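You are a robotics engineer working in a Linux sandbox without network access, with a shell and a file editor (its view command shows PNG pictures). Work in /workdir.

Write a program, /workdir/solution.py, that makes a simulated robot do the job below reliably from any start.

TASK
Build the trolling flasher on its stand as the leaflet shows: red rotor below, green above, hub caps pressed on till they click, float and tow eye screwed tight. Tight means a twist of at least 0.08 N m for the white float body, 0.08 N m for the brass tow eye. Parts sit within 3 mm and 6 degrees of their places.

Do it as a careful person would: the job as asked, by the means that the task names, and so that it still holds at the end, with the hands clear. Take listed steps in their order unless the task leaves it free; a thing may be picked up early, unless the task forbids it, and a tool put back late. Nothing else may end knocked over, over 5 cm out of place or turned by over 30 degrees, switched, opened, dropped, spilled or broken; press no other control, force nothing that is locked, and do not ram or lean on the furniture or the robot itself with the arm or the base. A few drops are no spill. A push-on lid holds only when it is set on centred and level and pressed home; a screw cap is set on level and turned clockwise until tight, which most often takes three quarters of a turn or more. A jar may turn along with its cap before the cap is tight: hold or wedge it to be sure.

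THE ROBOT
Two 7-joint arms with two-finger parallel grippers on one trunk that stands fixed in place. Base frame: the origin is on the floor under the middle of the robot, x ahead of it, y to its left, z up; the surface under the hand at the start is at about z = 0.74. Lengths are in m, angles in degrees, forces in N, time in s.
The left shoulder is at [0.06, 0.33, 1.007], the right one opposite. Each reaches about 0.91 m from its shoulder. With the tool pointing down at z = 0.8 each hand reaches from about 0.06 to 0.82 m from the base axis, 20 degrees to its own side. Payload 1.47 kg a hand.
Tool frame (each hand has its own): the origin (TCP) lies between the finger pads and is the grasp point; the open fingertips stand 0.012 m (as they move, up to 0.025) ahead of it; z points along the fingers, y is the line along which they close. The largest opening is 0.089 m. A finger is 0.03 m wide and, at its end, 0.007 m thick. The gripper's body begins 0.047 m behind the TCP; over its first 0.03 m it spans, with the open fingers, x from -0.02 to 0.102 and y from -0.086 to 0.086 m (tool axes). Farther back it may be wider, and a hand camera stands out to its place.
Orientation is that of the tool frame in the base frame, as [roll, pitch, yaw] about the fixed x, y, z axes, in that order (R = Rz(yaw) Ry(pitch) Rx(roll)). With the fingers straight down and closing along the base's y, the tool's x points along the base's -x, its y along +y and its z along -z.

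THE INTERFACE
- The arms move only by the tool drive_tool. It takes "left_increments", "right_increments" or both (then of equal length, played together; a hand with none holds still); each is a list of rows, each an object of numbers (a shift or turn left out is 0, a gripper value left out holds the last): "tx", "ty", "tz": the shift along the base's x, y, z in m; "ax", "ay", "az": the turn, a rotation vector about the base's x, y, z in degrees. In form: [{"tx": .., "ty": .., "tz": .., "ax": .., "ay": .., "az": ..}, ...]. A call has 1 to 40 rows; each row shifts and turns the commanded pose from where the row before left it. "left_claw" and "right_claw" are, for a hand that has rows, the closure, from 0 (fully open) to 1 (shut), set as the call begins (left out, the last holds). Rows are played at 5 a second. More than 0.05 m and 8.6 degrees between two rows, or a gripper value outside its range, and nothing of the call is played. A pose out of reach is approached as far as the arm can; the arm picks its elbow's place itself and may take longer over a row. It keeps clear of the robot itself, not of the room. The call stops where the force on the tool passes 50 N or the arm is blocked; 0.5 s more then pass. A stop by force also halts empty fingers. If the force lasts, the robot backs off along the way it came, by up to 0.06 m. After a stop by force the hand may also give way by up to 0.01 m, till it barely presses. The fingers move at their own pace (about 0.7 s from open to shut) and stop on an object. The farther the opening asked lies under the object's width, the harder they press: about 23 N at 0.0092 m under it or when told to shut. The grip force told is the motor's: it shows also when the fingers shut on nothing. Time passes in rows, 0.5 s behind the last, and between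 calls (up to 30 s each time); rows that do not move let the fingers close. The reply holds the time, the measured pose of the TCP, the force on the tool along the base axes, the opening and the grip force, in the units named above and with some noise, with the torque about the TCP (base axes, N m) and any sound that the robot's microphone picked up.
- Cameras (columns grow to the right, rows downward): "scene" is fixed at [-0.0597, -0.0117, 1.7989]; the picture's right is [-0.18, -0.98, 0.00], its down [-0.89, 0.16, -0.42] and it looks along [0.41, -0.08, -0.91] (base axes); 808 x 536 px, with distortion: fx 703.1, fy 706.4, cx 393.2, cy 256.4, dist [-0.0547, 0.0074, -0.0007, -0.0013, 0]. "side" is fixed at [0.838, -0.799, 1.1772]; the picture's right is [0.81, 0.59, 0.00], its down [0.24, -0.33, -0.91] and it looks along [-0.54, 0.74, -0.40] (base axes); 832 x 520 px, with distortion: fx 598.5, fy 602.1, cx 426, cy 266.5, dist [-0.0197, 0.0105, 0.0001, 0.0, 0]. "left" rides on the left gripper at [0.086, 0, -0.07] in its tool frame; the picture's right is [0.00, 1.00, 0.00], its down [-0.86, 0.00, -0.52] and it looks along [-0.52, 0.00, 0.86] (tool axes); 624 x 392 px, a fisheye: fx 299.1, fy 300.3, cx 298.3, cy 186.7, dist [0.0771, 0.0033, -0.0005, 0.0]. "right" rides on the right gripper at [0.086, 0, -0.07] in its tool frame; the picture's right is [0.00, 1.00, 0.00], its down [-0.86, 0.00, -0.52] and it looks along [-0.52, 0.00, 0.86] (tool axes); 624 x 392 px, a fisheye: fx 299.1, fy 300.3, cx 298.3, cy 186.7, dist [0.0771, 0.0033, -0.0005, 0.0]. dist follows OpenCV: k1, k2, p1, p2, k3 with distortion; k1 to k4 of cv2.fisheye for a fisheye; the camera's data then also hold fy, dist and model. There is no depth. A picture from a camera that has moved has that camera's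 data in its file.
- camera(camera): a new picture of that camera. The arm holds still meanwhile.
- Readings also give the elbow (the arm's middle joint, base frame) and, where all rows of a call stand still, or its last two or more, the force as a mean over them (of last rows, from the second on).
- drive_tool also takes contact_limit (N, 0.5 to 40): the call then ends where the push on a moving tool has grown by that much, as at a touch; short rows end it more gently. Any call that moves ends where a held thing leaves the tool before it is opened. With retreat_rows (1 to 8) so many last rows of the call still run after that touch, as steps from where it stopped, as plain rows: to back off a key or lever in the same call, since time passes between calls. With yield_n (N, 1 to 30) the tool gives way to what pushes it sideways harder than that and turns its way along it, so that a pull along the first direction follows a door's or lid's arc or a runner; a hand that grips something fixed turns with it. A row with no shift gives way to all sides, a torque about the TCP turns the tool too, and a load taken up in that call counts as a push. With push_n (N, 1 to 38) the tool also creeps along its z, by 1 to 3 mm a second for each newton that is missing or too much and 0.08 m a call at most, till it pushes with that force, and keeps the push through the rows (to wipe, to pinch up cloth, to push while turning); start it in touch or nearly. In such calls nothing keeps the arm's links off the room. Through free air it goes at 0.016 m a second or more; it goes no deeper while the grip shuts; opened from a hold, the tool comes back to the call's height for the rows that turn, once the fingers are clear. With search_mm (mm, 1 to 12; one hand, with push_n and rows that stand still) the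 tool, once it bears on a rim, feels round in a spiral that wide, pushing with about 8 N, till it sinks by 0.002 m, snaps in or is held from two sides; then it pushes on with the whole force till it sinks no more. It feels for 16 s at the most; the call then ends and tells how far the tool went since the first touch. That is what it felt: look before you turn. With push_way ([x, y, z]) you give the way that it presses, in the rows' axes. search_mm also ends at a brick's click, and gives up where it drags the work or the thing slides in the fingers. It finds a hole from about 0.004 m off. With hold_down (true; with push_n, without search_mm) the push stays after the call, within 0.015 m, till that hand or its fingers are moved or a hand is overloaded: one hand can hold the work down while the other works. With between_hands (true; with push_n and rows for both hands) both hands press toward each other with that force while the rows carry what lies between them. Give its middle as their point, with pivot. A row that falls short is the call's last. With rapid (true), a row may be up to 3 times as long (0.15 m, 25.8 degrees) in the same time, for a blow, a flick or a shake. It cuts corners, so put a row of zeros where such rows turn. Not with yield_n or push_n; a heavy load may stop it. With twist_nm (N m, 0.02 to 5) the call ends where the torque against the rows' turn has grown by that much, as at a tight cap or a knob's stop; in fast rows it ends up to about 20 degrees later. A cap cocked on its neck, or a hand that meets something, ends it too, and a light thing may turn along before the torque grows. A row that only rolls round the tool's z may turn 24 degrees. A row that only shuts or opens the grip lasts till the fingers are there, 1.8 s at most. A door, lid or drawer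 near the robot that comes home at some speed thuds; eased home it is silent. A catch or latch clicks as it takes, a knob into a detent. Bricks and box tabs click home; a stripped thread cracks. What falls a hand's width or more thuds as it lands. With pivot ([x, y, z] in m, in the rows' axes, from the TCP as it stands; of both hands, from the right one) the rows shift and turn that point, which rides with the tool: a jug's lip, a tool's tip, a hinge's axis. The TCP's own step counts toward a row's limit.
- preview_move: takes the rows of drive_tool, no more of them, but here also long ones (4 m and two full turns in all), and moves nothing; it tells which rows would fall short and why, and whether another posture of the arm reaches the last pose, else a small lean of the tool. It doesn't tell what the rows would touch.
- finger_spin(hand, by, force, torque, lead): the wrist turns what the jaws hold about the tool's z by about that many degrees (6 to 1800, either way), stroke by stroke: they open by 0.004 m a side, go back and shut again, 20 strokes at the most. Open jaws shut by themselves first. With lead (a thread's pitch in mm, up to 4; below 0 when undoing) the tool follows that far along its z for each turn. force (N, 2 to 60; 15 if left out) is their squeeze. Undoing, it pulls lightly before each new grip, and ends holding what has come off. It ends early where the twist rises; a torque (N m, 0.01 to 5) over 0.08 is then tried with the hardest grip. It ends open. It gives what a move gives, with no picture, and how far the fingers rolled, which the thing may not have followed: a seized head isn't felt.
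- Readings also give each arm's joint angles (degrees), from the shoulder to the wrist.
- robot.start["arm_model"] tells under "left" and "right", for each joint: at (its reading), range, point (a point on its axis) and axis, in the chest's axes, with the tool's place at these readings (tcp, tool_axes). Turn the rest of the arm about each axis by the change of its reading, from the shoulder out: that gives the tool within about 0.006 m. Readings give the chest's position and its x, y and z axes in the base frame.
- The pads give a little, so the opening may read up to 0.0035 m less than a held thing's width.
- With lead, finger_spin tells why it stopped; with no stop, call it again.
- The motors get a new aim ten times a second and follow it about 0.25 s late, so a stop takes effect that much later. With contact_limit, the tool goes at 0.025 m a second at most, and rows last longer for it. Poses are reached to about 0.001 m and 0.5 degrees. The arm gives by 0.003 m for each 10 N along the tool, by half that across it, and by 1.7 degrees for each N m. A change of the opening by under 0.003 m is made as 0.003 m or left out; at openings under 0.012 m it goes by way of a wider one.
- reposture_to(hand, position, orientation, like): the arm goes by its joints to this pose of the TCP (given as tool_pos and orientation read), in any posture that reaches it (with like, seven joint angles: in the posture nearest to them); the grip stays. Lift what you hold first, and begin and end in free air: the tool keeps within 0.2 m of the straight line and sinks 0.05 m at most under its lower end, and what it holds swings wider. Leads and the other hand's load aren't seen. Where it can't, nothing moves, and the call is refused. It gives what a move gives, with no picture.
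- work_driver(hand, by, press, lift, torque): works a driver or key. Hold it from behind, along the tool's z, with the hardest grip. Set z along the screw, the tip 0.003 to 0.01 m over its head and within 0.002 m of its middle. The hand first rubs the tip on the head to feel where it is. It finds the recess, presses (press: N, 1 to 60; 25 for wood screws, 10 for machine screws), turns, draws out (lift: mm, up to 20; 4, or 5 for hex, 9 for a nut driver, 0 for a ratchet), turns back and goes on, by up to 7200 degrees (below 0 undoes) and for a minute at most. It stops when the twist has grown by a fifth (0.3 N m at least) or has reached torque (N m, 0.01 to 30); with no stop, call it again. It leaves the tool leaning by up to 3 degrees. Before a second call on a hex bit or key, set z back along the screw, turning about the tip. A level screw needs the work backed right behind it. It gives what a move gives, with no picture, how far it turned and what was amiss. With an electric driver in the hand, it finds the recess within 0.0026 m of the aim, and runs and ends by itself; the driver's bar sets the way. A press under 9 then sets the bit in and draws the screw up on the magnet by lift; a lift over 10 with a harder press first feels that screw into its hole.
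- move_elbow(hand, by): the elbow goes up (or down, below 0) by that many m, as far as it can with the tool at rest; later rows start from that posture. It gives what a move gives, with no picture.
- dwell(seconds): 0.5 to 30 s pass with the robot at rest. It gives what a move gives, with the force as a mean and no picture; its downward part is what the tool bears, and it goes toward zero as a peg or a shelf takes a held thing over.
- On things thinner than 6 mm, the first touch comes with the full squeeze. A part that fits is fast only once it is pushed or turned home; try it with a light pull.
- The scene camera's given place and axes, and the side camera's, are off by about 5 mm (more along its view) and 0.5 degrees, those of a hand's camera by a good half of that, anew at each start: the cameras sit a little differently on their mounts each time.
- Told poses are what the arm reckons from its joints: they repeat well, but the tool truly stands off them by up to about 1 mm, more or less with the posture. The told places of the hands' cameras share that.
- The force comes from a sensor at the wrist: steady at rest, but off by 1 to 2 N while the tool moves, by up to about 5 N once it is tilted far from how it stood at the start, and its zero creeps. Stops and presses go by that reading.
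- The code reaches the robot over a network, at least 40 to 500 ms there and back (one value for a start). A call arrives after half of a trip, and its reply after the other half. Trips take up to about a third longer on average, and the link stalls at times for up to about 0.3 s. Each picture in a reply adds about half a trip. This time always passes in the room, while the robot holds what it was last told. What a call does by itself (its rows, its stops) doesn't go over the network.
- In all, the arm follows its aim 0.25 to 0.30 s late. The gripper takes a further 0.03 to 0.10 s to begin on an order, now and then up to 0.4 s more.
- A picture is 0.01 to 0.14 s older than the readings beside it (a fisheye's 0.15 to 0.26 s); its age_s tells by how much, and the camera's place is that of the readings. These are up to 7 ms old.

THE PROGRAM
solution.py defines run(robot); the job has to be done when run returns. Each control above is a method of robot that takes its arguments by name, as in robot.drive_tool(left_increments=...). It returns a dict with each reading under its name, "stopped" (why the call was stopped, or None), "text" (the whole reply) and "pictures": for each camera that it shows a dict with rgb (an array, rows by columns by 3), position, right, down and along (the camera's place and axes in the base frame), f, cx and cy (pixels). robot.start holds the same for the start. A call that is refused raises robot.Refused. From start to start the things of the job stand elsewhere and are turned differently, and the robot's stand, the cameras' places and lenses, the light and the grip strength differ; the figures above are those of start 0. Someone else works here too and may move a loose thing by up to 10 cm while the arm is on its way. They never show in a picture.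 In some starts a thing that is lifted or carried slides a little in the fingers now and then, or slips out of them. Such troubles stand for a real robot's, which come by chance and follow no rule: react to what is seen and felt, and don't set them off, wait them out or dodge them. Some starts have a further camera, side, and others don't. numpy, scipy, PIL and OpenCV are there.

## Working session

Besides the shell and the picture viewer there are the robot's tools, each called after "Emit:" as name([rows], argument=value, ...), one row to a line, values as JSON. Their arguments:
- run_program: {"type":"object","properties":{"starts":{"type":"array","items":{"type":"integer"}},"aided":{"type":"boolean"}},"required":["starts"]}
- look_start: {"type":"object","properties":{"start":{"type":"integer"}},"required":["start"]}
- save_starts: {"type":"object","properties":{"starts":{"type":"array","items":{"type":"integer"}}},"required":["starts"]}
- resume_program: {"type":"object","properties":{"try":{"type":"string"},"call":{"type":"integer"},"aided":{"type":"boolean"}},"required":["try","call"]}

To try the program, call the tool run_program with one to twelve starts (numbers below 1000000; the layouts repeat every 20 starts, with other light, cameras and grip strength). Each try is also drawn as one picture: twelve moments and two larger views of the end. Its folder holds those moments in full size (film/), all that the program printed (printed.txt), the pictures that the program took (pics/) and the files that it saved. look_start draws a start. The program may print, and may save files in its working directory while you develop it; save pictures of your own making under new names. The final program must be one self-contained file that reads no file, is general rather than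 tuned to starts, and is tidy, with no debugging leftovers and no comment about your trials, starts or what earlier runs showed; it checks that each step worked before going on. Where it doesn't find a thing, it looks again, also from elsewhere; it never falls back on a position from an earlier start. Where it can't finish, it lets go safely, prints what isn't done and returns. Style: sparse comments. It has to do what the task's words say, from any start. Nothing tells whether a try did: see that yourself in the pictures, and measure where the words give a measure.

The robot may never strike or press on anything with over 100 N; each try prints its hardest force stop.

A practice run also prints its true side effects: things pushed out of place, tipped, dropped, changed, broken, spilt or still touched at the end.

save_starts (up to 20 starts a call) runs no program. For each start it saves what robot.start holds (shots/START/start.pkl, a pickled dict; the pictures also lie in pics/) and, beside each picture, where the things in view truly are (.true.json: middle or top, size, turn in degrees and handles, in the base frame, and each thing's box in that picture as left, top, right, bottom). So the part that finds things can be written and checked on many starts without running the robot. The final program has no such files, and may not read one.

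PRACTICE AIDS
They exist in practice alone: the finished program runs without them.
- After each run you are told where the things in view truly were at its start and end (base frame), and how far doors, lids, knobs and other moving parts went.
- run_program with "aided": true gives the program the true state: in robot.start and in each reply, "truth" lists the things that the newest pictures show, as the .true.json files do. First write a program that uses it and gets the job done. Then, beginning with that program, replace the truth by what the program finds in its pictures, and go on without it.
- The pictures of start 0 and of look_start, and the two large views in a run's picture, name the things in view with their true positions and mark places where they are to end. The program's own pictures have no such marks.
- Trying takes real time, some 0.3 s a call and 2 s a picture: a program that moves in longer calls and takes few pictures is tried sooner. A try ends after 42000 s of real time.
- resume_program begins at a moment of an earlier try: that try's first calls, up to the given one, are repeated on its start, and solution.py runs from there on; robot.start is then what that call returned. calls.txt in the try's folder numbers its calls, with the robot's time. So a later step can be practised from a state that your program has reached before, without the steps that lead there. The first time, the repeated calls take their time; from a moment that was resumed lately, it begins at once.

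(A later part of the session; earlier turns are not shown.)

```bash
cd /workdir; sed -n 2250,2620p tmp/final.py
```

```text
        if thing.lie == 'built':
            view.claimed[:] = 0
        reaches = (10,) * (thing.lie == 'built') + (5, 3, 2, 2)
        T, offsets = refine(kind.shape, thing.T, [view] + views, reaches, SLACKS[thing.lie], play=0.8)
        T = unspun(kind, shifted(T, offsets[0]), thing.T)
        verdict = judge(kind.shape, T, [view])
        if not borne_out(verdict, 0.5 if kind.sort == 'eye' else 0.65, 0.3):
            raise Lost(f'the {kind.name} has been moved')
        return T

    def pick(self, thing, views, plan):
        """Takes hold of a part as planned."""
        kind, (_, hand, grasps, g, place, purpose) = thing.kind, plan
        goal = place @ grasps.T[g]
        hand.tried.append(goal)
        self.stand_off(hand, goal, grasps.width[g])
        self.misses.append(thing.core)
        T = self.last_look(hand, thing, views)
        self.grasp(hand, kind, grasps, g, T @ inv(thing.T) @ goal, self.bodies(thing) + [(kind.shape, T)], purpose == 'move')
        self.loose.remove(thing)
        self.since = self.setbacks
        return hand

    def lift(self, hand):
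        """Raises the held part off what it lies on, or off the rod."""
        low = apply(hand.T @ hand.grip, hand.held.shape.vertices)[:, 2].min()
        threaded = self.tower.parts and norm((hand.T @ hand.grip - self.room.stand)[:2, 3]) < 0.008
        hand.glide(shifted(hand.order, Z * max(LIFT, self.tower.top() + 0.012 - low if threaded else 0)))

    def ends(self, but=None):
        grasps, seats = grasps_of(self.tower.wanted), self.tower.seats()
        return {hand: Holds(hand, grasps, seats, self.space(but=but), True) for hand in self.hands}

    def fetch(self):
        """Picks up the next part. One that is hemmed in is first moved into the open."""
        kind, ends, hemmed = self.tower.wanted, self.ends(), []
        for thing in self.likely(kind):
            views = self.examine(thing, kind)
            if thing.kind is kind:
                plan = plan_fetch(self.holds(thing, grasps_of(kind)), ends)
                if plan:
                    return self.lift(self.pick(thing, views, plan))
                hemmed.append((thing, views))
        for rough, (thing, views) in itertools.product((False, True), hemmed):
            grasps = rough_grasps(kind, thing.T) if rough else grasps_of(kind)
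            plan = plan_pick(self.holds(thing, grasps), 'move', lambda _: 0, lambda *_: (0,))
            if plan:
                hand = self.pick(thing, views, plan)
                self.lift(hand)
                self.put_down(hand)
                raise Setback(f'the {kind.name} had to be moved into the open')
        raise Lost(f'there is no {kind.name} to be had')

    def put_down(self, hand):
        """Lays the held part where there is room, upright if the grip allows."""
        kind, space = hand.held, self.space()
        spots, ups = space.open_spots(), [*(kind.ups or [Z]), -hand.grip[2, :3]]
        for drop, up in itertools.product((0.001, 0.005, 0.012), ups):
            places = rests(kind, up, spots, drop, space)
            found = len(places) and Holds(hand, present_grasp(hand), places, space, False).exact(0)
            if found and self.get_to(hand, shifted(found[1], Z * 0.03) @ inv(hand.grip)):
                hand.feel(shifted(hand.order, Z * -0.031), 0.003, 3)
                self.loose.append(Thing(kind, hand.T @ hand.grip, merit=np.inf))
                self.offered, self.unseen = None, False
                hand.let_go()
                return hand.glide(backed(hand.order, STANDOFF))
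        raise Setback(f'there is no place to lay the {kind.name} down')

    def hand_over(self, giver):
        taker, kind, ends = giver.other, giver.held, self.ends()
        grasps = grasps_of(kind)
        found = taking_over(inv(giver.grip), giver.width, ends[taker])
        place = found and plan_meeting(giver, grasps.T[found[1]], grasps.width[found[1]], self.space())
        if place is None:
            self.put_down(giver)
            raise Setback(f'the {kind.name} cannot be handed over as it is held')
        g = found[1]
        self.open_up(taker)
        self.travel(giver, place @ inv(giver.grip))
        self.stand_off(taker, giver.T @ giver.grip @ grasps.T[g], grasps.width[g])
        views, before = [taker.look(), giver.look()], giver.T @ giver.grip
        T, offsets = fit_held(giver, views, 0.8)
        giver.grip = inv(giver.T) @ shifted(T, offsets[1])
        T = shifted(T, offsets[0])
        if moved_much(kind, giver.T @ giver.grip, before):
            if taking_over(inv(giver.grip), giver.width, ends[taker], g) is None:
                raise Setback(f'the {kind.name} has slid in the fingers')
            self.stand_off(taker, T @ grasps.T[g], grasps.width[g])
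        self.grasp(taker, kind, grasps, g, T @ grasps.T[g], [(kind.shape, T)] + gripper(T @ inv(giver.grip), giver.opening))
        giver.let_go()
        giver.glide(backed(giver.order, STANDOFF))

    # Setting it on

    def seat_for(self, hand, seats):
        """The seat on which the hand can set its part as it holds it, or None."""
        if hand.held.sort in SCREWED:
            seats = seats[np.abs(hand.chain.roll(seats @ inv(hand.grip))) < 45]
        found = hand.sets and len(seats) and Holds(hand, present_grasp(hand), seats, self.space(), True).exact(0)
        return found[1] if found else None

    def sight(self, views, loose):
        """Finds the tower in the views, and lines them up with the first. Returns how far off its model is."""
        F = pose(None, [*self.room.stand[:2, 3], self.tower.top()])
        shape, rest = self.tower.landmark(F)
        for view in views:
            view.blockers = rest + loose

        def fit(spin):
            T, offsets = refine(shape, F @ pose(turn(Z * spin)), views, (10, 5, 3, 2, 2), (4, 4, 0.7, 1, 1, 8), play=1.0,
                                pivot=np.zeros(3))
            return judge(shape, T, views, offsets), T, offsets

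        best = fit(0)
        for spins in self.tower.spins():
            if not borne_out(best[0], 0.85, 0.62):
                other = max(map(fit, spins), key=lambda found: found[0][0])
                best = other if other[0][0] > best[0][0] and sum(other[0][1:3]) > sum(best[0][1:3]) else best
        verdict, T, offsets = best
        if not borne_out(verdict, 0.62, 0.3):
            raise Lost('the stand is not as it was')
        T = shifted(T, offsets[0])
        for view, offset in zip(views, offsets):
            view.trim = offsets[0] - offset
            view.T, view.blockers = shifted(view.T, view.trim), rest + [(shape, T)]
        return T @ inv(F)

    def aim(self, hand):
        """Measures the held part and the tower against each other. Returns the sighting and its views."""
        views = [hand.look(), hand.other.look()]
        D = self.sight(views, [(hand.held.shape, hand.T @ hand.grip)])
        T = fit_held(hand, views, 0.25)[0]
        hand.grip = inv(hand.T) @ (ranged(hand.held, T, views) if hand.held.sort == 'bead' else T)
        return D, views

    def watch(self, hand, seat):
        """Takes the other hand to where it sees the part go in, out of the way of all that follows."""
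        entry, T = self.tower.entry(), seat @ inv(hand.grip)
        mouth = apply(seat, Z * entry)
        poses = [shifted(T, Z * h) for h in np.linspace(0, entry + 0.035, 3 + int(entry / 0.02))]
        if hand.held.sort in SCREWED:
            poses += [turned(shifted(T, Z * h), turn(Z * a), mouth) for h in (0, 0.035) for a in range(-90, 91, 30) if a]
        self.look_at(hand.other, mouth + box((-0.005, 0.005), (-0.005, 0.005), (0, 0.004, 0.009)),
                     bodies_of(self.tower.parts) + gripper(shifted(T, Z * (entry + 0.004)), hand.width),
                     [hand.stance(S, q, swivel_opening(hand)) for S, q in zip(poses, hand.chain.solve(np.array(poses))[0])],
                     side=apply(hand.T, MOUNT[:3, 3]) - mouth, rise=30)

    def set_on(self, hand, nominal):
        kind, grip, above = hand.held, hand.grip, over(hand, nominal, self.tower.entry() + 0.022)
        if (backed(hand.other.T, 0.1) - self.room.stand)[1, 3] * hand.other.side < 0.03:
            self.park(hand.other, [hand.stance()])
        self.travel(hand, above)
        self.watch(hand, nominal)
        D, views = self.aim(hand)
        if gap(D @ nominal, nominal)[0] > 0.007 or kind.sort == 'vane' and abs(heading(D[:3, 0])) > 6:
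            self.tower.follow(D)
            raise Setback('the tower has shifted')
        if gap(grip, hand.grip)[1] > 90 or moved_much(kind, grip, hand.grip) and self.seat_for(hand, np.array([nominal])) is None:
            raise Setback(f'the {kind.name} has slid in the fingers')
        self.offered = inv(self.room.stand) @ nominal
        if not self.insert(hand, D @ nominal):
            hand.glide(shifted(hand.order, Z * 0.015))
            raise Setback(f'the {kind.name} does not go in')
        later = [hand.look(), hand.other.look()]
        for view, before in zip(later, views):
            view.T, view.blockers = shifted(view.T, before.trim), before.blockers
        T = self.find_on_tower(later, [D @ nominal], [0])
        if T is None and kind.sort == 'eye' and self.fastened:
            T = D @ nominal
        if T is None or not self.accept(T, D):
            self.tower.follow(D)
            if not self.mend():
                raise Lost(f'the {kind.name} is not in its place')

    def insert(self, hand, seat):
        """Brings the part home and lets go. Where it lands on the rim, it is tried round about. Tells whether it went in."""
        entry, screwed = self.tower.entry(), hand.held.sort in SCREWED
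        hand.drive(line(hand.order, over(hand, seat, entry + 0.004), 0.01), rest=5 * screwed)
        free = hand.force[2]
        for offset in PECKS:
            place = shifted(seat, offset)
            if offset.any():
                raised, height = shifted(hand.order, Z * 0.003), max(height_over(hand, seat) + 0.003, entry + 0.002)
                hand.drive([raised] + line(raised, over(hand, place, height), 0.01, 8))
            mouth = over(hand, place, max(entry - 0.008, 0))
            hand.drive(line(hand.order, mouth, 0.0015) + line(mouth, over(hand, place, -0.002), 0.003), contact_limit=6)
            if screwed and self.screw_on(hand, seat, free):
                return True
            if not screwed and height_over(hand, seat) < entry - 0.003:
                self.push_home(hand, seat)
                return True
        return False

    def screw_on(self, hand, seat, free):
        """Screws the part down if it has taken the thread, so that a light pull feels the tower's weight."""
        turning, opening = Turning(hand, seat), swivel_opening(hand)
        turns, deeper = (4.2, 0) if hand.held.sort == 'float' else (6, 0.006)
        turning.to(90, 8, 0.0015, twist_nm=0.1)
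        down = hand.order
        hand.drive([shifted(down, Z * 0.0055)], rest=6)
        if hand.force[2] > free - 0.8:
            return False
        with hand.leaving(opening, seat[:3, 2] * 0.035):
            hand.drive([down])
            self.fastened = turning.screw(180, opening, turns, deeper)
        return True

    def push_home(self, hand, seat):
        """Pushes a part that has gone in onto its seat. One that jams on a rod slides down when it is let go."""
        sort, height, axis = hand.held.sort, height_over(hand, seat), seat[:3, 2]
        with hand.leaving(hand.width + 2 * LEEWAY, axis * 0.035):
            if sort == 'cap':
                self.fastened = self.press(hand, seat)
            elif sort in ('keel', 'vane') and height > 0.002:
                hand.feel(shifted(hand.order, axis * -(height + 0.004)), 0.0015, 13)

    def press(self, hand, seat):
        """Presses a cap on. Tells whether it clicked."""
        for offset in PECKS[:5]:
            if height_over(hand, seat) > 0.004:
                hand.let_go(hand.width + 2 * LEEWAY + 2)
                hand.drive([shifted(hand.order, Z * 0.005)], rest=3)
                hand.feel(over(hand, shifted(seat, offset), 0.001), 0.003, 6)
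                hand.jaws(0)
        if height_over(hand, seat) > 0.004:
            return False
        self.rig.sounds = ''
        for limit in (22, 31, 40):
            hand.feel(shifted(hand.order, seat[:3, 2] * -0.036), 0.001, limit)
            if 'snap' in self.rig.sounds or 'click' in self.rig.sounds:
                return True
        return False

    def tighten(self):
        """Turns the topmost part tight with a new grip: the float by its body, as its thin rod slips in the fingers."""
        part = self.tower.parts[-1]
        plans = {hand: plan_stroke(hand, part, self.space(but=part)) for hand in self.hands}
        hand = min(plans, key=lambda hand: plans[hand][0])
        (cost, stroke), (grasp, span) = plans[hand], WRENCHES[part.kind.sort]
        if cost == np.inf:
            raise Setback(f'the {part.kind.name} cannot be reached')
        self.park(hand.other, [hand.stance(T, q, OPEN) for T, q in stroke])
        self.stand_off(hand, stroke[0][0], grasp.width[0])
        shift = apply(self.last_look(hand, part, []), part.kind.core) - part.core
        T = shifted(part.T, shift)
        self.grasp(hand, part.kind, grasp, 0, shifted(stroke[0][0], shift), self.bodies(part))
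        opening = swivel_opening(hand)
        with hand.leaving(opening, Z * 0.02):
            self.slack = not Turning(hand, T, span / 2).screw(span, opening, 5)
        hand.glide(backed(hand.order, STANDOFF))
        if self.slack:
            raise Setback(f'the {part.kind.name} does not get tight')
        self.start_afresh()

    # Checking

    def find_on_tower(self, views, seats, heights):
        """The pose of the next part, if the views show it on or over one of the seats."""
        kind, fits = self.tower.wanted, []
        lean = 4 if kind.sort == 'vane' else 2
        for seat, height in itertools.product(seats, heights):
            for spin in range(0, 180, 30) if kind.sort == 'eye' else [0]:
                T = seat @ pose(turn(Z * spin), Z * height)
                for reaches in (8, 4, 3), (2, 2):
                    T, offsets = refine(kind.shape, T, views, reaches, (2, 2, 4, lean, lean, 15), play=0.4, pivot=np.zeros(3))
                    T = best_spin(kind, T, views) if kind.sort == 'hub' and reaches[0] > 2 else T
                fits.append((judge(kind.shape, T, views, offsets), T, seat))
        verdict, T, seat = max(fits, key=lambda fit: fit[0][0])
        return T if borne_out(verdict, 0.5, 0.4) else None

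    def accept(self, T, D):
        """Counts the next part as built if it sits, and is fast where it has to be."""
        kind = self.tower.wanted
        seat = min(self.tower.seats(), key=lambda seat: sum(gap(D @ seat, T)))
        unheard = kind.sort == 'cap' and not self.fastened
        if not sits(kind, T, D @ seat) or unheard and self.setbacks < 4:
            return False
        self.undone += [f'no click from the {kind.name}'] * unheard
        spin = heading((inv(D) @ T @ inv(seat))[:3, 0]) if kind.sort in ('hub', 'eye') else 0
        self.tower.parts.append(Thing(kind, seat @ pose(turn(Z * spin)), 'built'))
        self.tower.follow(D)
        self.loose = [thing for thing in self.loose if not self.tower.touches(thing.core)]
        self.offered, self.unseen = None, False
        self.slack = kind.sort in SCREWED and not self.fastened
        self.start_afresh()
        return True

    def mend(self):
        """Looks whether the next part is on the tower, and goes on from there if it is."""
        kind, seats, entry = self.tower.wanted, self.tower.seats(), self.tower.entry()
        seats = seats if kind.sort == 'vane' else seats[:1]
        self.loose, self.unseen = [thing for thing in self.loose if thing.lie != 'built'], True
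        views = self.two_views(np.vstack([apply(T, box((-0.01, 0.01), (-0.01, 0.01), (0.005, 0.012))) for T in seats]), None, 35)
        self.unseen = False
        for view in views:
            view.claimed[:] = 0
        D = self.sight(views, [(kind.shape, seats[0])] * (kind.sort != 'vane'))
        T = self.find_on_tower(views, D @ seats, np.arange(0, entry + 0.002, 0.007))
        if T is None:
            self.tower.follow(D)
            return False
        if self.accept(T, D):
            return True
        thing, seat = Thing(kind, T, 'built'), D @ seats[0]
        self.loose = [thing] + [other for other in self.loose if norm(other.core - thing.core) > 0.012]
        plan = plan_fetch(self.holds(thing, grasps_of(kind)), self.ends(thing))
        if not plan:
            raise Lost(f'the {kind.name} is stuck on the tower')
        hand = self.pick(thing, views, plan)
        if kind.sort == 'cap' and plan.purpose == 'set' and height_over(hand, seat) < entry - 0.003:
            self.push_home(hand, seat)
        else:
            self.lift(hand)
        raise Setback(f'the {kind.name} did not sit right')

    # The whole of it

    def advance(self):
        """Takes the next part one stage further."""
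        hand = self.holder
        if hand and (not self.surveyed or self.setbacks - self.since > 2):
            return self.put_down(hand)
        if not self.surveyed:
            return self.survey()
        if hand:
            seat = self.seat_for(hand, self.tower.seats())
            return self.hand_over(hand) if seat is None else self.set_on(hand, seat)
        if self.slack and (self.setbacks < 3 or self.tower.complete):
            return self.tighten()
        if self.offered is None or not self.mend():
            self.fetch()

    def regroup(self):
        for hand in 2 * self.hands:
            self.park(hand, [hand.other.stance()])

    def withdraw(self, hand):
        for move in (self.put_down, self.park) if hand.held else (self.park,):
            try:
                move(hand)
            except self.troubles:
                if hand.held:
                    hand.held = None
                    hand.feel(shifted(hand.order, Z * -0.3), 0.01, 4)
                    hand.let_go()

    def build(self):
        trouble, blocked = None, False
        while (self.slack or not self.tower.complete) and self.setbacks < 9:
            try:
                if blocked:
                    blocked = False
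                    self.regroup()
                self.advance()
            except self.troubles as setback:
                print(f'Setback: {setback}')
                trouble, self.setbacks = setback, self.setbacks + 1
                self.surveyed &= not isinstance(setback, Lost)
                blocked, self.unseen = isinstance(setback, Blocked), self.offered is not None
        for hand in self.hands if self.room else ():
            self.withdraw(hand)
        left = [f'tightening the {part.kind.name}' for part in self.tower.parts[-1:] if self.slack]
        left += [name for name, _ in STEPS[len(self.tower.parts):]]
        if left:
            self.undone.append(', '.join(left) + f' ({trouble})')
        print('Not done: ' + '; '.join(self.undone) if self.undone else 'The flasher is built.')


def run(robot):
    Job(robot).build()
```

```bash
cd /workdir; sleep 560; cat tmp/all_0.txt tmp/all_1.txt | cut -c1-200 | tail -70
```

```text
start 0 The flasher is built.
  sim 970 calls 624 pics 137 twists [0.27, 0.35] cpu 92
start 2 The flasher is built.
  sim 978 calls 639 pics 137 twists [0.27, 0.35] cpu 80
start 4 The flasher is built.
  sim 978 calls 625 pics 139 twists [0.27, 0.35] cpu 78
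start 6 The flasher is built.
  sim 993 calls 645 pics 139 twists [0.27, 0.34] cpu 80
start 8 The flasher is built.
  sim 1075 calls 677 pics 144 twists [0.27, 0.35] cpu 81
[508 t785 c62] SETBACK Setback the green vane had to be moved into the open
start 10 The flasher is built.
  sim 849 calls 558 pics 129 twists [0.27, 0.35] cpu 73
start 1 The flasher is built.
  sim 1024 calls 662 pics 140 twists [0.27, 0.35] cpu 80
[577 t852 c73] SETBACK Setback the eye had to be moved into the open
start 3 The flasher is built.
  sim 964 calls 623 pics 138 twists [0.21, 0.36] cpu 84
[549 t815 c78] SETBACK Setback the eye had to be moved into the open
start 5 The flasher is built.
  sim 1079 calls 695 pics 149 twists [0.27, 0.34] cpu 93
[507 t764 c65] SETBACK Setback the green vane had to be moved into the open
[621 t929 c87] SETBACK Setback the eye had to be moved into the open
start 7     [('red vane', 0, np.float64(-1.7))] room [np.float64(6.0), np.float64(42.9), np.float64(94.4)] o 8.021715768166136 [0.329 0.086 0.777]
  HIT 175 left rows -1.7 things/hands/arms [-1.7  5.  15. ]
The flasher is built.
  sim 1055 calls 682 pics 152 twists [0.27, 0.35] cpu 95
[182 t255 c26] SETBACK Setback the red vane had to be moved into the open
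[186 t261 c27] SETBACK Lost the red vane is not where it was
[203 t284 c31] SETBACK Setback the red vane had to be moved into the open
[221 t314 c35] SETBACK Setback the red vane had to be moved into the open
start 9 The flasher is built.
  sim 922 calls 600 pics 135 twists [0.27, 0.35] cpu 77
start 11 The flasher is built.
  sim 941 calls 611 pics 136 twists [0.27, 0.34] cpu 82
[535 t787 c75] SETBACK Setback the eye had to be moved into the open
```

```bash
cd /workdir; sleep 330; cat tmp/all_0.txt tmp/all_1.txt | grep -c "is built"; grep -A3 -E "^start 1[2-9]" tmp/all_0.txt tmp/all_1.txt | cut -c1-160; pgrep -fa mock.py
```

```text
20
tmp/all_0.txt:start 12 The flasher is built.
tmp/all_0.txt-  sim 994 calls 643 pics 144 twists [0.25, 0.34] cpu 88
tmp/all_0.txt-[495 t741 c66] SETBACK Setback the green vane had to be moved into the open
tmp/all_0.txt:start 14 The flasher is built.
tmp/all_0.txt-  sim 1031 calls 675 pics 154 twists [0.27, 0.35] cpu 94
tmp/all_0.txt-[156 t213 c24] SETBACK Setback the red vane had to be moved into the open
tmp/all_0.txt-[207 t283 c30] SETBACK Setback the red vane had to be moved into the open
--
tmp/all_0.txt:start 16 The flasher is built.
tmp/all_0.txt-  sim 962 calls 609 pics 133 twists [0.27, 0.35] cpu 75
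tmp/all_0.txt:start 18 The flasher is built.
tmp/all_0.txt-  sim 990 calls 645 pics 138 twists [0.27, 0.35] cpu 83
tmp/all_0.txt-[563 t817 c76] SETBACK Setback the eye had to be moved into the open
--
tmp/all_1.txt:start 13 The flasher is built.
tmp/all_1.txt-  sim 1028 calls 683 pics 143 twists [0.27, 0.35] cpu 88
tmp/all_1.txt-[164 t214 c24] SETBACK Setback the red vane had to be moved into the open
tmp/all_1.txt-[599 t860 c82] SETBACK Setback the eye had to be moved into the open
tmp/all_1.txt:start 15 The flasher is built.
tmp/all_1.txt-  sim 922 calls 598 pics 133 twists [0.27, 0.35] cpu 80
tmp/all_1.txt:start 17 The flasher is built.
tmp/all_1.txt-  sim 983 calls 637 pics 141 twists [0.27, 0.35] cpu 84
tmp/all_1.txt-[166 t226 c23] SETBACK Setback the red vane had to be moved into the open
tmp/all_1.txt-[562 t829 c78] SETBACK Setback the eye had to be moved into the open
tmp/all_1.txt:start 19     [] room [np.float64(3.1), np.float64(8.2), np.float64(-12.5)] o 21.000000000000004 [ 0.461 -0.391  0.775]
tmp/all_1.txt-  HIT 507 right rows -12.5 things/hands/arms [-12.5   5.   15. ]
tmp/all_1.txt-    [] room [np.float64(6.1), np.float64(9.4), np.float64(-12.5)] o 12.10673045937927 [ 0.461 -0.391  0.775]
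tmp/all_1.txt-  HIT 508 right rows -12.5 things/hands/arms [-12.5   5.   15. ]
```

```bash
cd /workdir; sed -n '/^start 19/,$p' tmp/all_1.txt | cut -c1-200; grep -n "HIT" tmp/all_0.txt | head; sed -n 1,200p dev/mock.py | grep -n -B3 -A22 "HIT"
```

```text
start 19     [] room [np.float64(3.1), np.float64(8.2), np.float64(-12.5)] o 21.000000000000004 [ 0.461 -0.391  0.775]
  HIT 507 right rows -12.5 things/hands/arms [-12.5   5.   15. ]
    [] room [np.float64(6.1), np.float64(9.4), np.float64(-12.5)] o 12.10673045937927 [ 0.461 -0.391  0.775]
  HIT 508 right rows -12.5 things/hands/arms [-12.5   5.   15. ]
    [] room [np.float64(28.1), np.float64(24.6), np.float64(-1.5)] o 12.10673045937927 [ 0.461 -0.391  0.797]
  HIT 509 right rows -1.5 things/hands/arms [-1.5  5.  15. ]
The flasher is built.
  sim 1053 calls 698 pics 154 twists [0.27, 0.35] cpu 106
[474 t691 c74] SETBACK Setback the green vane had to be moved into the open
[494 t719 c79] SETBACK Setback the green vane had to be moved into the open
[544 t793 c85] SETBACK Setback the green vane had to be moved into the open
38-        st=Stance(s.chain[h],s.T[h],s.q[h],s.o[h]); so=Stance(s.chain[o],s.T[o],s.q[o],s.o[o])
39-        c=min(sp.of_bodies(st.bodies,0.005),apart(st.bodies,so.bodies,0.005),Space(s.room,[],[so]).of_arms(st,0.005)+0.01)
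40-        if c<-0.8*MM and sp.of_bodies(st.bodies,0.005)<0: print('   ',[(t.kind.name,k,round(apart([b],[(t.shape,t.T)],0.005)/MM,1)) for t in s.things for k,b in enumerate(st.bodies) if t not in held and apart([b],[(t.shape,t.T)],0.005)<0],'room',[round(s.room.distance(apply(T,b.cloud)).min()/MM,1) for b,T in st.bodies],'o',s.o[h],s.T[h][:3,3].round(4))
41:        if c<-0.8*MM: print('  HIT',s.n,h,what,round(c/MM,1),'things/hands/arms',np.round([sp.of_bodies(st.bodies,0.005)/MM,apart(st.bodies,so.bodies,0.005)/MM,Space(s.room,[],[so]).of_arms(st,0.005)/MM+10],1))
42-    def floor(s,h):
43-        t=s.held[h][0]
44-        if t.kind.sort=='bead' and t.T[2,2]<-0.9: t.T=twins(t.kind,t.T)[-1]; s.held[h]=(t,inv(s.T[h])@t.T)
45-        low=apply(t.T,t.shape.vertices)[:,2].min()
46-        if norm((t.T[:3,3]-s.room.stand[:3,3])[:2])<0.025 and t.T[2,2]>0.98:
47-            hs=[z for n,z in STEPS if n==t.kind.name and not (t.kind.sort=='bead' and any(x is not t and x.kind is t.kind and abs(x.T[2,3]+0.006*x.T[2,2]-0.006-TABLE-z*MM)<0.003 and norm((x.T-s.room.stand)[:2,3])<0.01 for x in s.things))]
48-            off=(t.T-s.room.stand)[:2,3]; off=(off if t.kind.sort!='vane' else min(((t.T-S@pose(None,[HOLE_RADIUS,0,0]))[:2,3] for x in s.things if x.kind.sort=='hub' for S in twins(x.kind,x.T)),key=norm))+s.err.setdefault(id(t),s.rng.normal(size=2)*s.aim*MM); z=t.T[2,3]-TABLE
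49-            top={'keel':32,'vane':min(hs)+10}.get(t.kind.sort,103 if min(hs)<100 else 207.7)*MM
50-            if z<top-0.0015: s.err[id(t)]=s.err[id(t)]*0; s.on[id(t)]=True
51-            elif z>top+0.003: s.on[id(t)]=False
52-            if norm(off)>1.4*MM and not s.on.get(id(t)): return z-top
53-            return z-(min(hs)+3.6*(t.kind.sort in('float','eye')))*MM
54-        return s.room.support(apply(t.T,t.shape.vertices)).min()
55-    def drive_tool(s,**k):
56-        h=next(h for h in HANDS if h+'_increments' in k); rows=k[h+'_increments']; assert 1<=len(rows)<=40; stopped=None; m0=s.M[h][2]; late=0
57-        if h+'_claw' in k:
58-            o=88.9*(1-k[h+'_claw']); s.t+=0.6
59-            if s.held[h] and o>s.o[h]+1:
60-                if not s.held[OTHER[h]] and id(s.held[h][0]) not in s.turns:
61-                    t=s.held[h][0]; f=s.floor(h); t.T=shifted(t.T,-Z*f)
62-                s.held[h]=None; s.put(h,s.T[h])
63-            if o<s.o[h] and not s.held[h]:
```

```bash
cd /workdir; sed -n 836,972p tmp/final.py; sed -n 1314,1478p tmp/final.py
```

```text
# ---------------------------------------------------------------- the room

class Ground:
    """The table seen from above, as several pictures show it together."""

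    CELL, CORNER, SIZE = 0.004, np.array([0.1, -0.8]), (225, 425)

    def __init__(self, views):
        self.xy = np.moveaxis(np.indices(self.SIZE), 0, -1) * self.CELL + self.CORNER
        points = np.dstack([self.xy, np.full(self.SIZE, TABLE + 0.008)]).reshape(-1, 3)
        seen = np.zeros((len(points), 3), np.float32)
        for view in views:
            uv = view.project(points).round().astype(int)
            ok = ((uv >= 0) & (uv < view.size)).all(1)
            if view.fisheye:
                ok &= np.linalg.norm(points - view.eye, axis=1) < 0.55
            seen[ok] += view.share(np.array([MAT, WOOD, GREY]), (uv[ok, 1:], uv[ok, :1]))
        mat, wood, grey = np.moveaxis(seen.reshape(*self.SIZE, 3), -1, 0)
        self.wood = (wood > 0.5) & (wood > mat)
        self.mat = (mat > 0.5) & (mat > 0.15 * grey) & ~self.wood
        self.grey = (grey > 0.5) & ~self.mat & ~self.wood

    @classmethod
    def cells(cls, points):
        i = np.clip(((points[..., :2] - cls.CORNER) / cls.CELL + 0.5).astype(int), 0, np.array(cls.SIZE) - 1)
        return i[..., 0], i[..., 1]

    def local(self, T):
        return np.moveaxis((self.xy - T[:2, 3]) @ T[:2, :2], -1, 0)

    def match(self, inside, outside, x, y, yaws):
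        """Best pose of a rectangle that is filled with one thing and bordered by another, and how well it fits."""
        half = int((math.hypot(max(np.abs(x)), y) + 0.03) / self.CELL)
        grid = np.moveaxis(np.mgrid[-half:half + 1, -half:half + 1], 0, -1) * self.CELL
        best = (-1, None)
        for yaw in yaws:
            a, b = np.moveaxis(grid @ turn(Z * yaw)[:2, :2], -1, 0)
            out = np.maximum(np.maximum(x[0] - a, a - x[1]), np.abs(b) - y)
            fit = 0
            for image, kernel in ((inside, (out < 0) & (out > -0.04)), (outside, (out > 0) & (out < 0.02) & (a < x[2]))):
                fit = fit + cv2.filter2D(image.astype(np.float32), -1, kernel / kernel.sum() / 2,
                                         borderType=cv2.BORDER_CONSTANT)
            i = np.unravel_index(fit.argmax(), fit.shape)
            if fit[i] > best[0]:
                best = (fit[i], pose(turn(Z * yaw), [*self.xy[i], TABLE]))
        return best

    def trays(self):
        found, wood = [], self.wood.copy()
        for _ in range(2):
            fit, T = self.match(wood, self.mat, (-0.115, 0.115, 1), 0.13, range(-42, 43, 6))
            a, b = self.local(T)
            wood[(np.abs(a) < 0.14) & (np.abs(b) < 0.15)] = False
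            if fit > 0.55:
                found.append(T)
        return sorted(found, key=lambda T: -T[1, 3])

    def stand(self):
        fit, T = self.match(self.grey, self.mat | self.wood, (-0.06, 0.06, 1), 0.06, range(0, 90, 6))
        return T if fit > 0.7 else None

    def heights(self):
        """Height map of the tall things round the work: leaflet, bin and wall."""
        clear = cv2.morphologyEx((self.mat | self.wood).astype(np.uint8), cv2.MORPH_OPEN, np.ones((4, 4)))
        clear = cv2.morphologyEx(clear, cv2.MORPH_CLOSE, np.ones((38, 38)), borderValue=0)
        middle = np.median(self.xy[self.wood & (self.xy[..., 0] < 0.75)][:, 0])
        height = np.where((cv2.dilate(1 - clear, np.ones((7, 7))) > 0) & (self.xy[..., 0] > middle), 0.12, 0)
        leaflet = self.match(self.grey & (self.xy[..., 0] > middle), self.mat, (0, 0.06, 0.02), 0.21, range(-24, 25, 2))[1]
        a, b = self.local(leaflet)
        zone = (a > -0.03) & (a < 0.3) & (np.abs(b) < 0.26)
        height[zone] = np.where(np.abs(b) < 0.225, np.clip((a + 0.006) * 1.73, 0, 0.29), 0)[zone]
        left = self.xy[0, np.flatnonzero(clear.sum(0) > 10).max(), 1]
        height[self.xy[..., 1] > left + 0.01] = 2
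        clear[(a > -0.005) & (np.abs(b) < 0.225)] = 0
        return TABLE + height, clear > 0


def fit_flat(shape, T, views, turns):
    """Fits a thing that stands on the table, trying each of the turns that its outline leaves open."""
    near, fits = views_of(T[:3, 3], views, 6), []
    for a in turns:
        S, offsets = refine(shape, T @ pose(turn(Z * a)), near, (6, 4, 3, 2), (8, 8, 0.02, 0.01, 0.01, 8), play=0.7)
        fits.append((judge(shape, S, near, offsets)[3], pose(turn(Z * heading(S[:3, 0])), [*S[:2, 3], TABLE])))
    return max(fits, key=lambda fit: fit[0])


class Room:
    """The table with the trays and the stand that parts lie on, and the tall things round it."""

    LEVELS = TABLE + np.array([0, 12, 24]) * MM

    def __init__(self, ground):
        self.heights, self.open = ground.heights()
        self.trays, self.stand = [], None

    def fit_trays(self, places, views):
        fits = [[fit_flat(shape, T, views, (0, 180)) for shape in (TRAY, KEEL_TRAY)] for T in places]
        gains = [holder[0] - plain[0] for plain, holder in fits]
        self.trays = [(KEEL_TRAY, fit[1][1]) if gain == max(gains) else (TRAY, fit[0][1]) for fit, gain in zip(fits, gains)]

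    @property
    def fixtures(self):
        return self.trays + ([] if self.stand is None else [(STAND, self.stand)])

    def allows(self, points):
        return self.open[Ground.cells(points)]

    def above(self, points):
        """Roughly how far the points are from the table and the tall things."""
        height = self.heights[Ground.cells(points)]
        return (points[..., 2] - height) * np.where(height > TABLE, 0.5, 1)

    def support(self, points):
        """How far the points are from what parts lie on."""
        flat = points.reshape(-1, 3)
        d = flat[:, 2] - TABLE
        for shape, T in self.fixtures if d.min() < 0.06 else ():
            local = apply(inv(T), flat)
            near = (np.abs(local - shape.middle) < shape.half + 0.025).all(1)
            if near.any():
                far = shape.distance(local[near])
                if shape in SLOT_PLACES and far.min() < 0:
                    far[(far < 0) & (SLOT.distance(apply(inv(SLOT_PLACES[shape]), local[near])) < 0)] = 0
                d[near] = np.minimum(d[near], far)
        return d.reshape(points.shape[:-1])

    def distance(self, points):
        return np.minimum(self.above(points), self.support(points))

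    def seats(self, kind):
        """Poses in which a part stands in a socket."""
        if kind.sort == 'vane':
            return [T @ seat @ pose(turn(Z * a)) for _, T in self.trays for seat in RACK_SEATS for a in (0, 90, 180, 270)]
        return [T @ KEEL_SEAT for shape, T in self.trays if shape is KEEL_TRAY and kind.sort == 'keel']


# -------------------------------------------------------------------- arms
# --------------------------------------------------------- keeping clear

# Straight moves by which a hand gets into free air: back along its fingers, out to its own side, and up.
WAYS_OUT = np.array([(0, 0, 0), (0, 0, 3), (4, 0, 0), (0, 0, 7), (9, 0, 0), (0, 7, 2), (0, 0, 12), (8, 0, 8), (3, 13, 5),
                     (0, 0, 18)]) / 100
BALL_SIDES = unit([[0, 0, -1], [0.87, 0, -0.5], [0, 1, -0.1], [0.7, 0.7, -0.2], [0, -1, -0.3]])


def apart(these, those, reach):
    """Least distance between two lists of (shape, pose), up to `reach`."""
    if not those:
        return reach
    middles, radii = np.array([apply(T, s.middle) for s, T in those]), np.array([s.radius for s, _ in those])
    for shape, T in these:
        back = inv(T)
        outside = np.linalg.norm(np.maximum(np.abs(apply(back, middles) - shape.middle) - shape.half, 0), axis=1)
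        for k in np.flatnonzero(outside < radii + reach):
            other, S = those[k][0], back @ those[k][1]
            reach = other.nearest(apply(inv(S), shape.vertices), shape.nearest(apply(S, other.cloud), reach))
    return reach


class Stance:
    """The room that an arm takes up, with its gripper and what that holds."""

    def __init__(self, chain, T, q, opening, load=()):
        self.bodies = gripper(T, opening) + [(shape, T @ grip) for shape, grip in load]
        self.balls = chain.balls(q)


class Space:
    """What a hand has to keep clear of: the room, some bodies, and stances of the other arm."""

    def __init__(self, room, bodies, others=()):
        self.room, self.bodies, self.others = room, bodies, others

    def of_points(self, points, reach=0.004):
        flat = points.reshape(-1, 3)
        d, low, high = self.room.distance(flat), flat.min(0), flat.max(0)
        for shape, T in self.bodies:
            middle = apply(T, shape.middle)
            if norm(middle - np.clip(middle, low, high)) < shape.radius + reach:
                local = apply(inv(T), flat)
                near = (np.abs(local - shape.middle) < shape.half + reach).all(1)
                d[near] = np.minimum(d[near], shape.distance(local[near]))
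        return d.reshape(points.shape[:-1])

    def of_bodies(self, bodies, reach):
        for shape, T in bodies:
            reach = min(reach, self.room.distance(apply(T, shape.cloud)).min())
        return apart(bodies, self.bodies, reach) if reach > -MM else reach

    def tall(self):
        points = np.vstack([np.empty((0, 3))] + [apply(T, shape.cloud[::6]) for shape, T in self.bodies])
        return points[points[:, 2] > TABLE + 0.06]

    def of_arms(self, stance, reach):
        points = stance.balls[ARM_BALLS, None] + (BALL_RADII[ARM_BALLS, None, None] + 0.01) * BALL_SIDES
        reach = min(reach, self.room.above(points).min())
        reach = (cdist(self.tall, stance.balls[:10]) - BALL_RADII[:10]).min(initial=reach)
        for other in self.others:
            gaps = cdist(stance.balls, other.balls) - BALL_RADII[:, None] - BALL_RADII
            reach = min(reach, gaps[ARM_BALLS[:, None] | ARM_BALLS].min())
        return reach

    def from_others(self, stance, reach):
        reach = self.of_arms(stance, reach)
        for other in self.others:
            reach = apart(stance.bodies, other.bodies, reach + 0.006) - 0.006 if reach > -MM else reach
        return reach

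    def clearance(self, stance, reach=0.012):
        reach = self.from_others(stance, reach)
        return self.of_bodies(stance.bodies, reach) if reach > -MM else reach

    def open_spots(self):
        """The places on the table or a tray, one for each hand, with the most level room round them."""
        middle = self.room.stand[:3, 3]
        spots = middle + box(np.arange(-0.25, 0.1, 0.015), np.arange(-0.45, 0.46, 0.015), (0, 0.012))
        spots = spots[(spots[:, 0] > 0.28) & (np.abs(spots[:, 1] - middle[1]) > 0.13)]
        level, room = np.ones(len(spots), bool), -0.06 * np.linalg.norm(spots - middle, axis=1)
        for radius in np.arange(0.01, 0.085, 0.01):
            ring = spots[level, None] + lathe((radius, 0.006), sides=20)
            level[level] = ((np.abs(self.of_points(ring, 0.007) - 0.006) < MM) & self.room.allows(ring)).all(1)
            room += 0.01 * level
            if not level.any():
                break
        return [spots[np.where((spots[:, 1] > middle[1]) == left, room, -1).argmax()] for left in (True, False)]

    def way_out(self, hand):
        """The roomiest way, aside and then up, for a hand that is hemmed in."""
        best, found = -np.inf, []
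        if self.clearance(hand.stance(), 0.03) < 0.025:
            for far, yaw in [(0, 0), *itertools.product((0.03, 0.06, 0.1), range(0, 360, 30))]:
                aside = shifted(hand.T, far * turn(Z * yaw) @ X)
                above, room = shifted(aside, Z * 0.07), 0.008
                if hand.chain.goes_on(hand.q, aside) and hand.chain.goes_on(hand.q, above):
                    for T in line(hand.T, aside, 0.01) + line(aside, above, 0.01):
                        room = self.clearance(hand.stance(T), room) if room > best else room
                    if room > best + 0.3 * MM:
                        best, found = room, [aside, above]
        return found

    def route(self, hand, goal, roundabout=False):
        """Legs to the goal: a pose each, with the joint angles before and after it where the move is by the joints.

        A roundabout way leads through one more posture, which is sought at random.
        """
        ends = hand.T, goal
        ways = np.array([[shifted(backed(T, back), [0, out * hand.side, up]) for back, out, up in WAYS_OUT] for T in ends])
        qs, costs = (a.reshape(2, len(WAYS_OUT), -1) for a in hand.chain.solve(ways.reshape(-1, 4, 4)))
        usable = np.isfinite(costs[..., 0]) & (np.abs(qs - qs[:, :1]).max(2) < 60)
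        if not usable[1, 0]:
            return None
        qs[0], usable[0, 0] = hand.q + qs[0] - qs[0, 0], True
        margins = [self.clearance(hand.stance(T, q)) for T, q in zip(ends, qs[:, 0])]
        if margins[1] < MM:
            return None

        def straight(P, Q, q, margin):
            return all(self.clearance(hand.stance(T, q)) > margin for T in line(P, Q, 0.012))

        @functools.cache
        def leads_out(end, k):
            return (self.clearance(hand.stance(ways[end, k], qs[end, k])) > 0.01
                    and straight(ends[end], ways[end, k], qs[end, k], min(margins[end], 0.005) - MM))

        def swung(qa, qb, widening):
            count = int(np.abs((qb - qa) * [1, 1, 1, 1, 0.6, 0.6, 0.4]).max() / 2.5) + 3
            steps = np.linspace(qa, qb, count)
            poses = hand.chain.forward(steps)[0]
            points = poses[:, :3, 3]
            stray = np.linalg.norm(points - np.linspace(points[0], points[-1], count), axis=1).max()
            if stray > 0.18 or points[:, 2].min() < points[[0, -1], 2].min() - 0.04:
                return False
            order = np.argsort(np.arange(1, count - 1) * 0.618 % 1) + 1
            needed = 0.009 + widening * np.minimum(order, count - 1 - order).clip(max=5)
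            return all(self.clearance(hand.stance(poses[k], steps[k]), room + MM) > room for k, room in zip(order, needed))

        far, turned_by = gap(*ends)
        if far < 0.3 * MM and turned_by < 0.3:
            return []
        if (far < 0.08 and turned_by < 30 and np.abs(hand.q - qs[1, 0]).max() < 45 and not locks(hand.q, qs[1, 0])
                and straight(*ends, qs[1, 0], min(margins) - 2 * MM)):
            return [(goal, None, None)]
        detours = np.linalg.norm(WAYS_OUT, axis=1) + WAYS_OUT.any(1) * (0.06 + locks(qs, qs[:, :1]))
        choices = sorted(itertools.product(*map(np.flatnonzero, usable), (0,) if roundabout else (0.003, 0)),
                         key=lambda k: detours[0, k[0]] + detours[1, k[1]] + 0.35 * (k[2] == 0))
        attempts = ((a, b, widening) for a, b, widening in choices if leads_out(0, a) and leads_out(1, b))
        rng = np.random.default_rng(0)
        for a, b, widening in itertools.islice(itertools.cycle(attempts), 800) if roundabout else attempts:
            swings = [(ways[1, b], qs[0, a], qs[1, b])]
            if roundabout:
                via = qs[0, a] + rng.random() * (qs[1, b] - qs[0, a]) + rng.normal(size=7) * [22, 20, 0, 22, 25, 22, 30]
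                via = np.clip(via, *(hand.chain.range + [15, -15]).T)
                T = hand.chain.forward(via[None])[0][0]
                if via[3] < 40 or self.clearance(hand.stance(T, via), 0.025) < 0.02:
                    continue
                swings = [(T, qs[0, a], via), (ways[1, b], via, qs[1, b])]
            if all(swung(qa, qb, widening) for _, qa, qb in swings):
                return [(ways[0, a], None, None)] * bool(a) + swings + [(goal, None, None)] * bool(b)
        return None

# ------------------------------------------------------------------ grasps
```

```bash
cd /workdir; sed -n 1,37p dev/mock.py | cut -c1-220; sed -n 63,140p dev/mock.py | cut -c1-220
```

```text
import sys; sys.path.insert(0,'/workdir/dev')
from util import *
import sol, copy, os
RGB={RED:(150,35,30),GREEN:(35,110,55),PINK:(190,70,105),GOLD:(160,125,35),ORANGE:(200,110,50),PALE:(185,178,168),GREY:(48,46,44),WOOD:(170,135,92),MAT:(80,94,79)}
def thread(a): return 0.02+0.09*np.clip((a-1400)/3,0,1)+0.15*max(0,a-1422)
class Refused(Exception): pass
class Mock:
    Refused=Refused
    def __init__(s,n,seed=0):
        s.start=pickle.load(open(f'/workdir/shots/{n}/start.pkl','rb')); s.room,s.things=load_state(f'/workdir/tmp/world{n}.pkl')
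        keep=[]
        for k in KINDS.values(): keep+=sorted([t for t in s.things if t.kind is k],key=lambda t:-t.merit)[:sum(a==k.name for a,_ in STEPS)]
        s.things=keep
        s.chain={h:x.chain for h,x in Rig(s).hands.items()}; s.rng=np.random.default_rng(seed)
        s.q={h:np.array(s.start[h+'_joint angles']) for h in HANDS}; s.T={h:toolpose(s.start,h) for h in HANDS}
        s.o={h:88.9 for h in HANDS}; s.held={h:None for h in HANDS}; s.t=0; s.n=0; s.pics=0; s.rays={}; s.turns={}; s.F={h:np.zeros(3) for h in HANDS}; s.M={h:np.zeros(3) for h in HANDS}; s.aim=float(os.environ.get('AIM'
    def reply(s,stopped=None,**k):
        s.n+=1; sol._state['n']=s.n; sol._state['time']=s.t
        r={'stopped':stopped,'text':'','time':s.t}
        for h in HANDS:
            r.update({h+'_tool_pos':s.T[h][:3,3].copy(),h+'_orientation':Rotation.from_matrix(s.T[h][:3,:3]).as_euler('xyz',degrees=True),h+'_joint angles':s.q[h].copy(),
                      h+'_opening':s.o[h]*MM,h+'_wrist_force':s.F[h]+s.rng.normal(size=3)*0.2,h+'_moment':s.M[h]+s.rng.normal(size=3)*0.012,h+'_grasp_force':0})
        return {**r,**k}
    def put(s,h,T):
        old,s.T[h]=s.T[h],T; s.F[h]=np.zeros(3); s.M[h]=np.zeros(3)
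        if not s.held[h]: return
        t,G=s.held[h]
        if id(t) not in s.turns: t.T=T@G; return
        a=-turn_of(T@inv(old))[2]; tq=thread(s.turns[id(t)]+a)
        if s.o[h]<7 and t.kind.sort=='float' and tq>0.035: a,tq=0,0.035
        s.turns[id(t)]+=a; t.T=turned(t.T,turn(Z*-a),t.T[:3,3]); t.T[2,3]=TABLE+dict(STEPS)[t.kind.name]*MM+3.6*MM*max(0,1-s.turns[id(t)]/1400)
        d=(T@G)[:3,3]-t.T[:3,3]; s.F[h]=Z*np.clip(-d[2]*3000,-1.6,20); s.M[h]=Z*tq*(s.turns[id(t)]>1400 or a>0)
        if norm(d)>0.008: print('  DRAG',s.n,h,d.round(3))
        if tq>0.5: print('  STRIP',s.n,tq)
    def audit(s,h,what):
        held=[x[0] for x in s.held.values() if x]; o=OTHER[h]
        sp=Space(s.room,bodies_of(t for t in s.things if t not in held))
            if o<s.o[h] and not s.held[h]:
                for t in s.things:
                    p=apply(inv(s.T[h])@t.T,t.shape.cloud)/MM; tip=finger_tip(o); p=p[(abs(p[:,0])<14.7)&(p[:,2]<tip-1.2)&(p[:,2]>tip-40)&(abs(p[:,1])<s.o[h]/2)]
                    if len(p)>2 and np.ptp(p[:,1])>o:
                        o=np.ptp(p[:,1])+0.1
                        if not s.held[OTHER[h]] and id(t) not in s.turns: t.T=shifted(t.T,-s.T[h][:3,1]*(p[:,1].max()+p[:,1].min())/2*MM)
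                        s.held[h]=(t,inv(s.T[h])@t.T); break
            if not(s.held[h] and o<s.o[h]-20 and False): s.o[h]=o
        for r in rows:
            d=np.array([r.get(a,0) for a in('tx','ty','tz','ax','ay','az')],float); assert norm(d[:3])<=0.05 and (norm(d[3:])<=8.6*(1+2*bool(k.get('rapid'))) or norm(d[3:])<=24 and abs(unit(d[3:])@s.T[h][:3,2])>0.999),d
            T=pose(turn(d[3:])@s.T[h][:3,:3],s.T[h][:3,3]+d[:3]); q,c=s.chain[h].descend(s.q[h][None],T[None]); s.t+=0.2
            if gap(s.chain[h].forward(q)[0][0],T)[0]>0.006: print('  REACH',s.n,h); break
            s.q[h]=q[0]; s.put(h,T); s.audit(h,'rows')
            if s.held[h] and 'contact_limit' in k and d[2]<0 and s.floor(h)<0:
                t=s.held[h][0]; s.put(h,shifted(T,-Z*s.floor(h))); stopped="touch row's line"
                if t.kind.sort in SCREWED and norm((t.T-s.room.stand)[:2,3])<0.004 and t.T[2,3]-TABLE<dict(STEPS)[t.kind.name]*MM+0.004: s.turns[id(t)]=0
                break
            if 'twist_nm' in k and s.M[h][2]-m0>k['twist_nm']:
                late+=1
                if late>2: stopped="twist row's line"; break
            if norm(d[:3])>0.005 and s.trouble(h): stopped='the held thing left the tool'; break
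        s.t+=0.6; return s.reply(stopped,**({'heard':'snap'} if stopped and k.get('contact_limit',0)>25 else {}))
    def scatter(s,t,xy):
        ups=[*t.kind.ups,*({'vane':[unit([-0.2,0.28,0.94]),unit([-0.1,0.95,0.28])],'float':[unit([0.99,0,-0.14])]}.get(t.kind.sort,[]))]; up=ups[s.rng.integers(len(ups))]
        sp=Space(s.room,bodies_of(x for x in s.things if x is not t))
        for r in np.arange(0,0.3,0.002):
            p=np.r_[xy+s.rng.normal(size=2)*r,TABLE]
            for z in (0,0.012):
                R=turn(Z*s.rng.uniform(0,360))@swing(up,Z); T=pose(R,p+Z*(z-((t.shape.vertices-t.shape.middle)@up).min())-R@t.shape.middle); P=apply(T,t.shape.cloud)
                if sp.of_points(P).min()>-0.2*MM and s.room.allows(P).all() and s.room.support(apply(T,t.shape.middle)[None]*[1,1,0]+[0,0,TABLE+z+0.001])[0]<0.002 and p[0]>0.25:
                    t.T=T; t.lie='free'; print('  scatter',s.n,t.kind.name,t.core.round(3),round(angle(T[:3,2],Z))); return
    def trouble(s,h):
        if s.rng.random()<s.mover:
            free=[t for t in s.things if norm((t.T-s.room.stand)[:2,3])>0.03 and all(not x or x[0] is not t for x in s.held.values())]
            if free:
                t=min(free,key=lambda t:norm(t.core-s.T[h][:3,3])); s.scatter(t,t.core[:2]+s.rng.normal(size=2)*0.04)
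        if not s.held[h] or s.held[OTHER[h]]: return False
        t,G=s.held[h]
        if s.floor(h)<0.015 or norm((t.T-s.room.stand)[:2,3])<0.006: return False
        if s.rng.random()<s.slide:
            G=shifted(turned(G,turn(Y*s.rng.normal()*10),Z*0.018),np.array([s.rng.normal()*2,0,abs(s.rng.normal())*2])*MM); s.held[h]=(t,G); s.put(h,s.T[h]); print('  slide',s.n,t.kind.name)
        if s.rng.random()<s.slip:
            s.held[h]=None; s.o[h]=0; s.scatter(t,t.core[:2]); return True
    def reposture_to(s,hand,position,orientation,like):
        a,b=s.q[hand],np.array(like)
        if abs(a-b).max()>70 and s.rng.random()<float(os.environ.get('REFUSE',0)): raise s.Refused('no')
        s.t+=1.1+abs(a-b).max()/55
        for f in np.linspace(0,1,12)[1:-1]:
            s.q[hand]=a+f*(b-a); s.put(hand,s.chain[hand].forward(s.q[hand][None])[0][0]); s.audit(hand,'swing')
        s.q[hand]=b; s.put(hand,pose(Rotation.from_euler('xyz',orientation,degrees=True).as_matrix(),np.array(position)+s.rng.normal(size=3)*0.0003)); return s.reply('the held thing left the tool' if s.trouble(hand) else
    def finger_spin(s,hand,**k):
        if s.held[hand]:
            s.put(hand,shifted(s.T[hand],-Z*(s.floor(hand)+0.004))); s.held[hand]=None; s.o[hand]+=8
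        s.t+=10; return s.reply('tight')
    def dwell(s,seconds): s.t+=seconds; return s.reply()
    def camera(s,camera):
        p=dict(s.start['pictures'][camera]); s.pics+=1; s.t+=0.25
        if camera in HANDS:
            C=s.T[camera]@MOUNT; p.update(position=C[:3,3],right=C[:3,0],down=C[:3,1],along=C[:3,2])
        v=View(p); W,H=v.size
        if camera not in s.rays: s.rays[camera]=(v.rays(np.dstack(np.meshgrid(np.arange(W),np.arange(H))))@v.T[:3,:3]).astype(np.float32)
        rays=s.rays[camera]@v.T[:3,:3].T.astype(np.float32); depth=np.where(rays[...,2]<-0.01,(TABLE-v.eye[2])/np.minimum(rays[...,2],-0.01),9); im=np.zeros((H,W,3),np.float32)+RGB[MAT]
        P=v.eye+rays*depth[...,None]; im[(s.room.heights[Ground.cells(P)]>TABLE)|(depth>2)]=(170,160,150)
        for shape,T in s.room.fixtures+bodies_of(s.things)+[b for h in HANDS for b in gripper(s.T[h],s.o[h])[:2 if h==camera else 3]]:
            eye=apply(inv(T),v.eye); ends=np.r_[shape.starts,len(shape.planes)]
            for k,(V,c) in enumerate(shape.solids):
                V=apply(T,V)
                if ((V-v.eye)@v.T[:3,2]).min()<0.02: continue
                uv=v.project(np.vstack([V,(V+np.roll(V,1,0))/2,(V+np.roll(V,2,0))/2])); lo=np.maximum(uv.min(0)-6,0).astype(int); hi=np.minimum(uv.max(0)+7,v.size).astype(int)
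                if (hi<=lo).any(): continue
                box_=np.s_[lo[1]:hi[1],lo[0]:hi[0]]; r=rays[box_]@T[:3,:3].astype(np.float32); pl=shape.planes[ends[k]:ends[k+1]].astype(np.float32)
                sl=r@pl[:,:3].T; t=-(pl[:,:3]@eye.astype(np.float32)+pl[:,3])/np.where(sl==0,1e-9,sl); e=np.where(sl<0,t,0); i=e.argmax(-1); e=e.max(-1); hit=(e<np.where(sl<0,9,t).min(-1))&(e<depth[box_])&(e>0)
                n=pl[i[hit],:3]; col=np.array(RGB[c])*(0.75+0.3*(n@T[:3,:3].T)@unit([0.4,0.25,0.9]))[:,None]
                pt=eye+r[hit]*e[hit][:,None]
                for loop,side in shape.rims:
                    L=loop*MM; ins=(abs((pt-L[0])@side)<1e-4)&(np.cross(np.roll(L,1,0)-L,pt[:,None]-L)@side*np.sign(np.cross(L[-1]-L[0],L.mean(0)-L[0])@side)>0).all(1); col[ins]*=0.4
                im[box_][hit]=col; depth[box_][hit]=e[hit]
        p['rgb']=(cv2.GaussianBlur(im,(0,0),0.6)+s.rng.normal(size=im.shape)*1.5).clip(0,255).astype(np.uint8); s.n+=1
```

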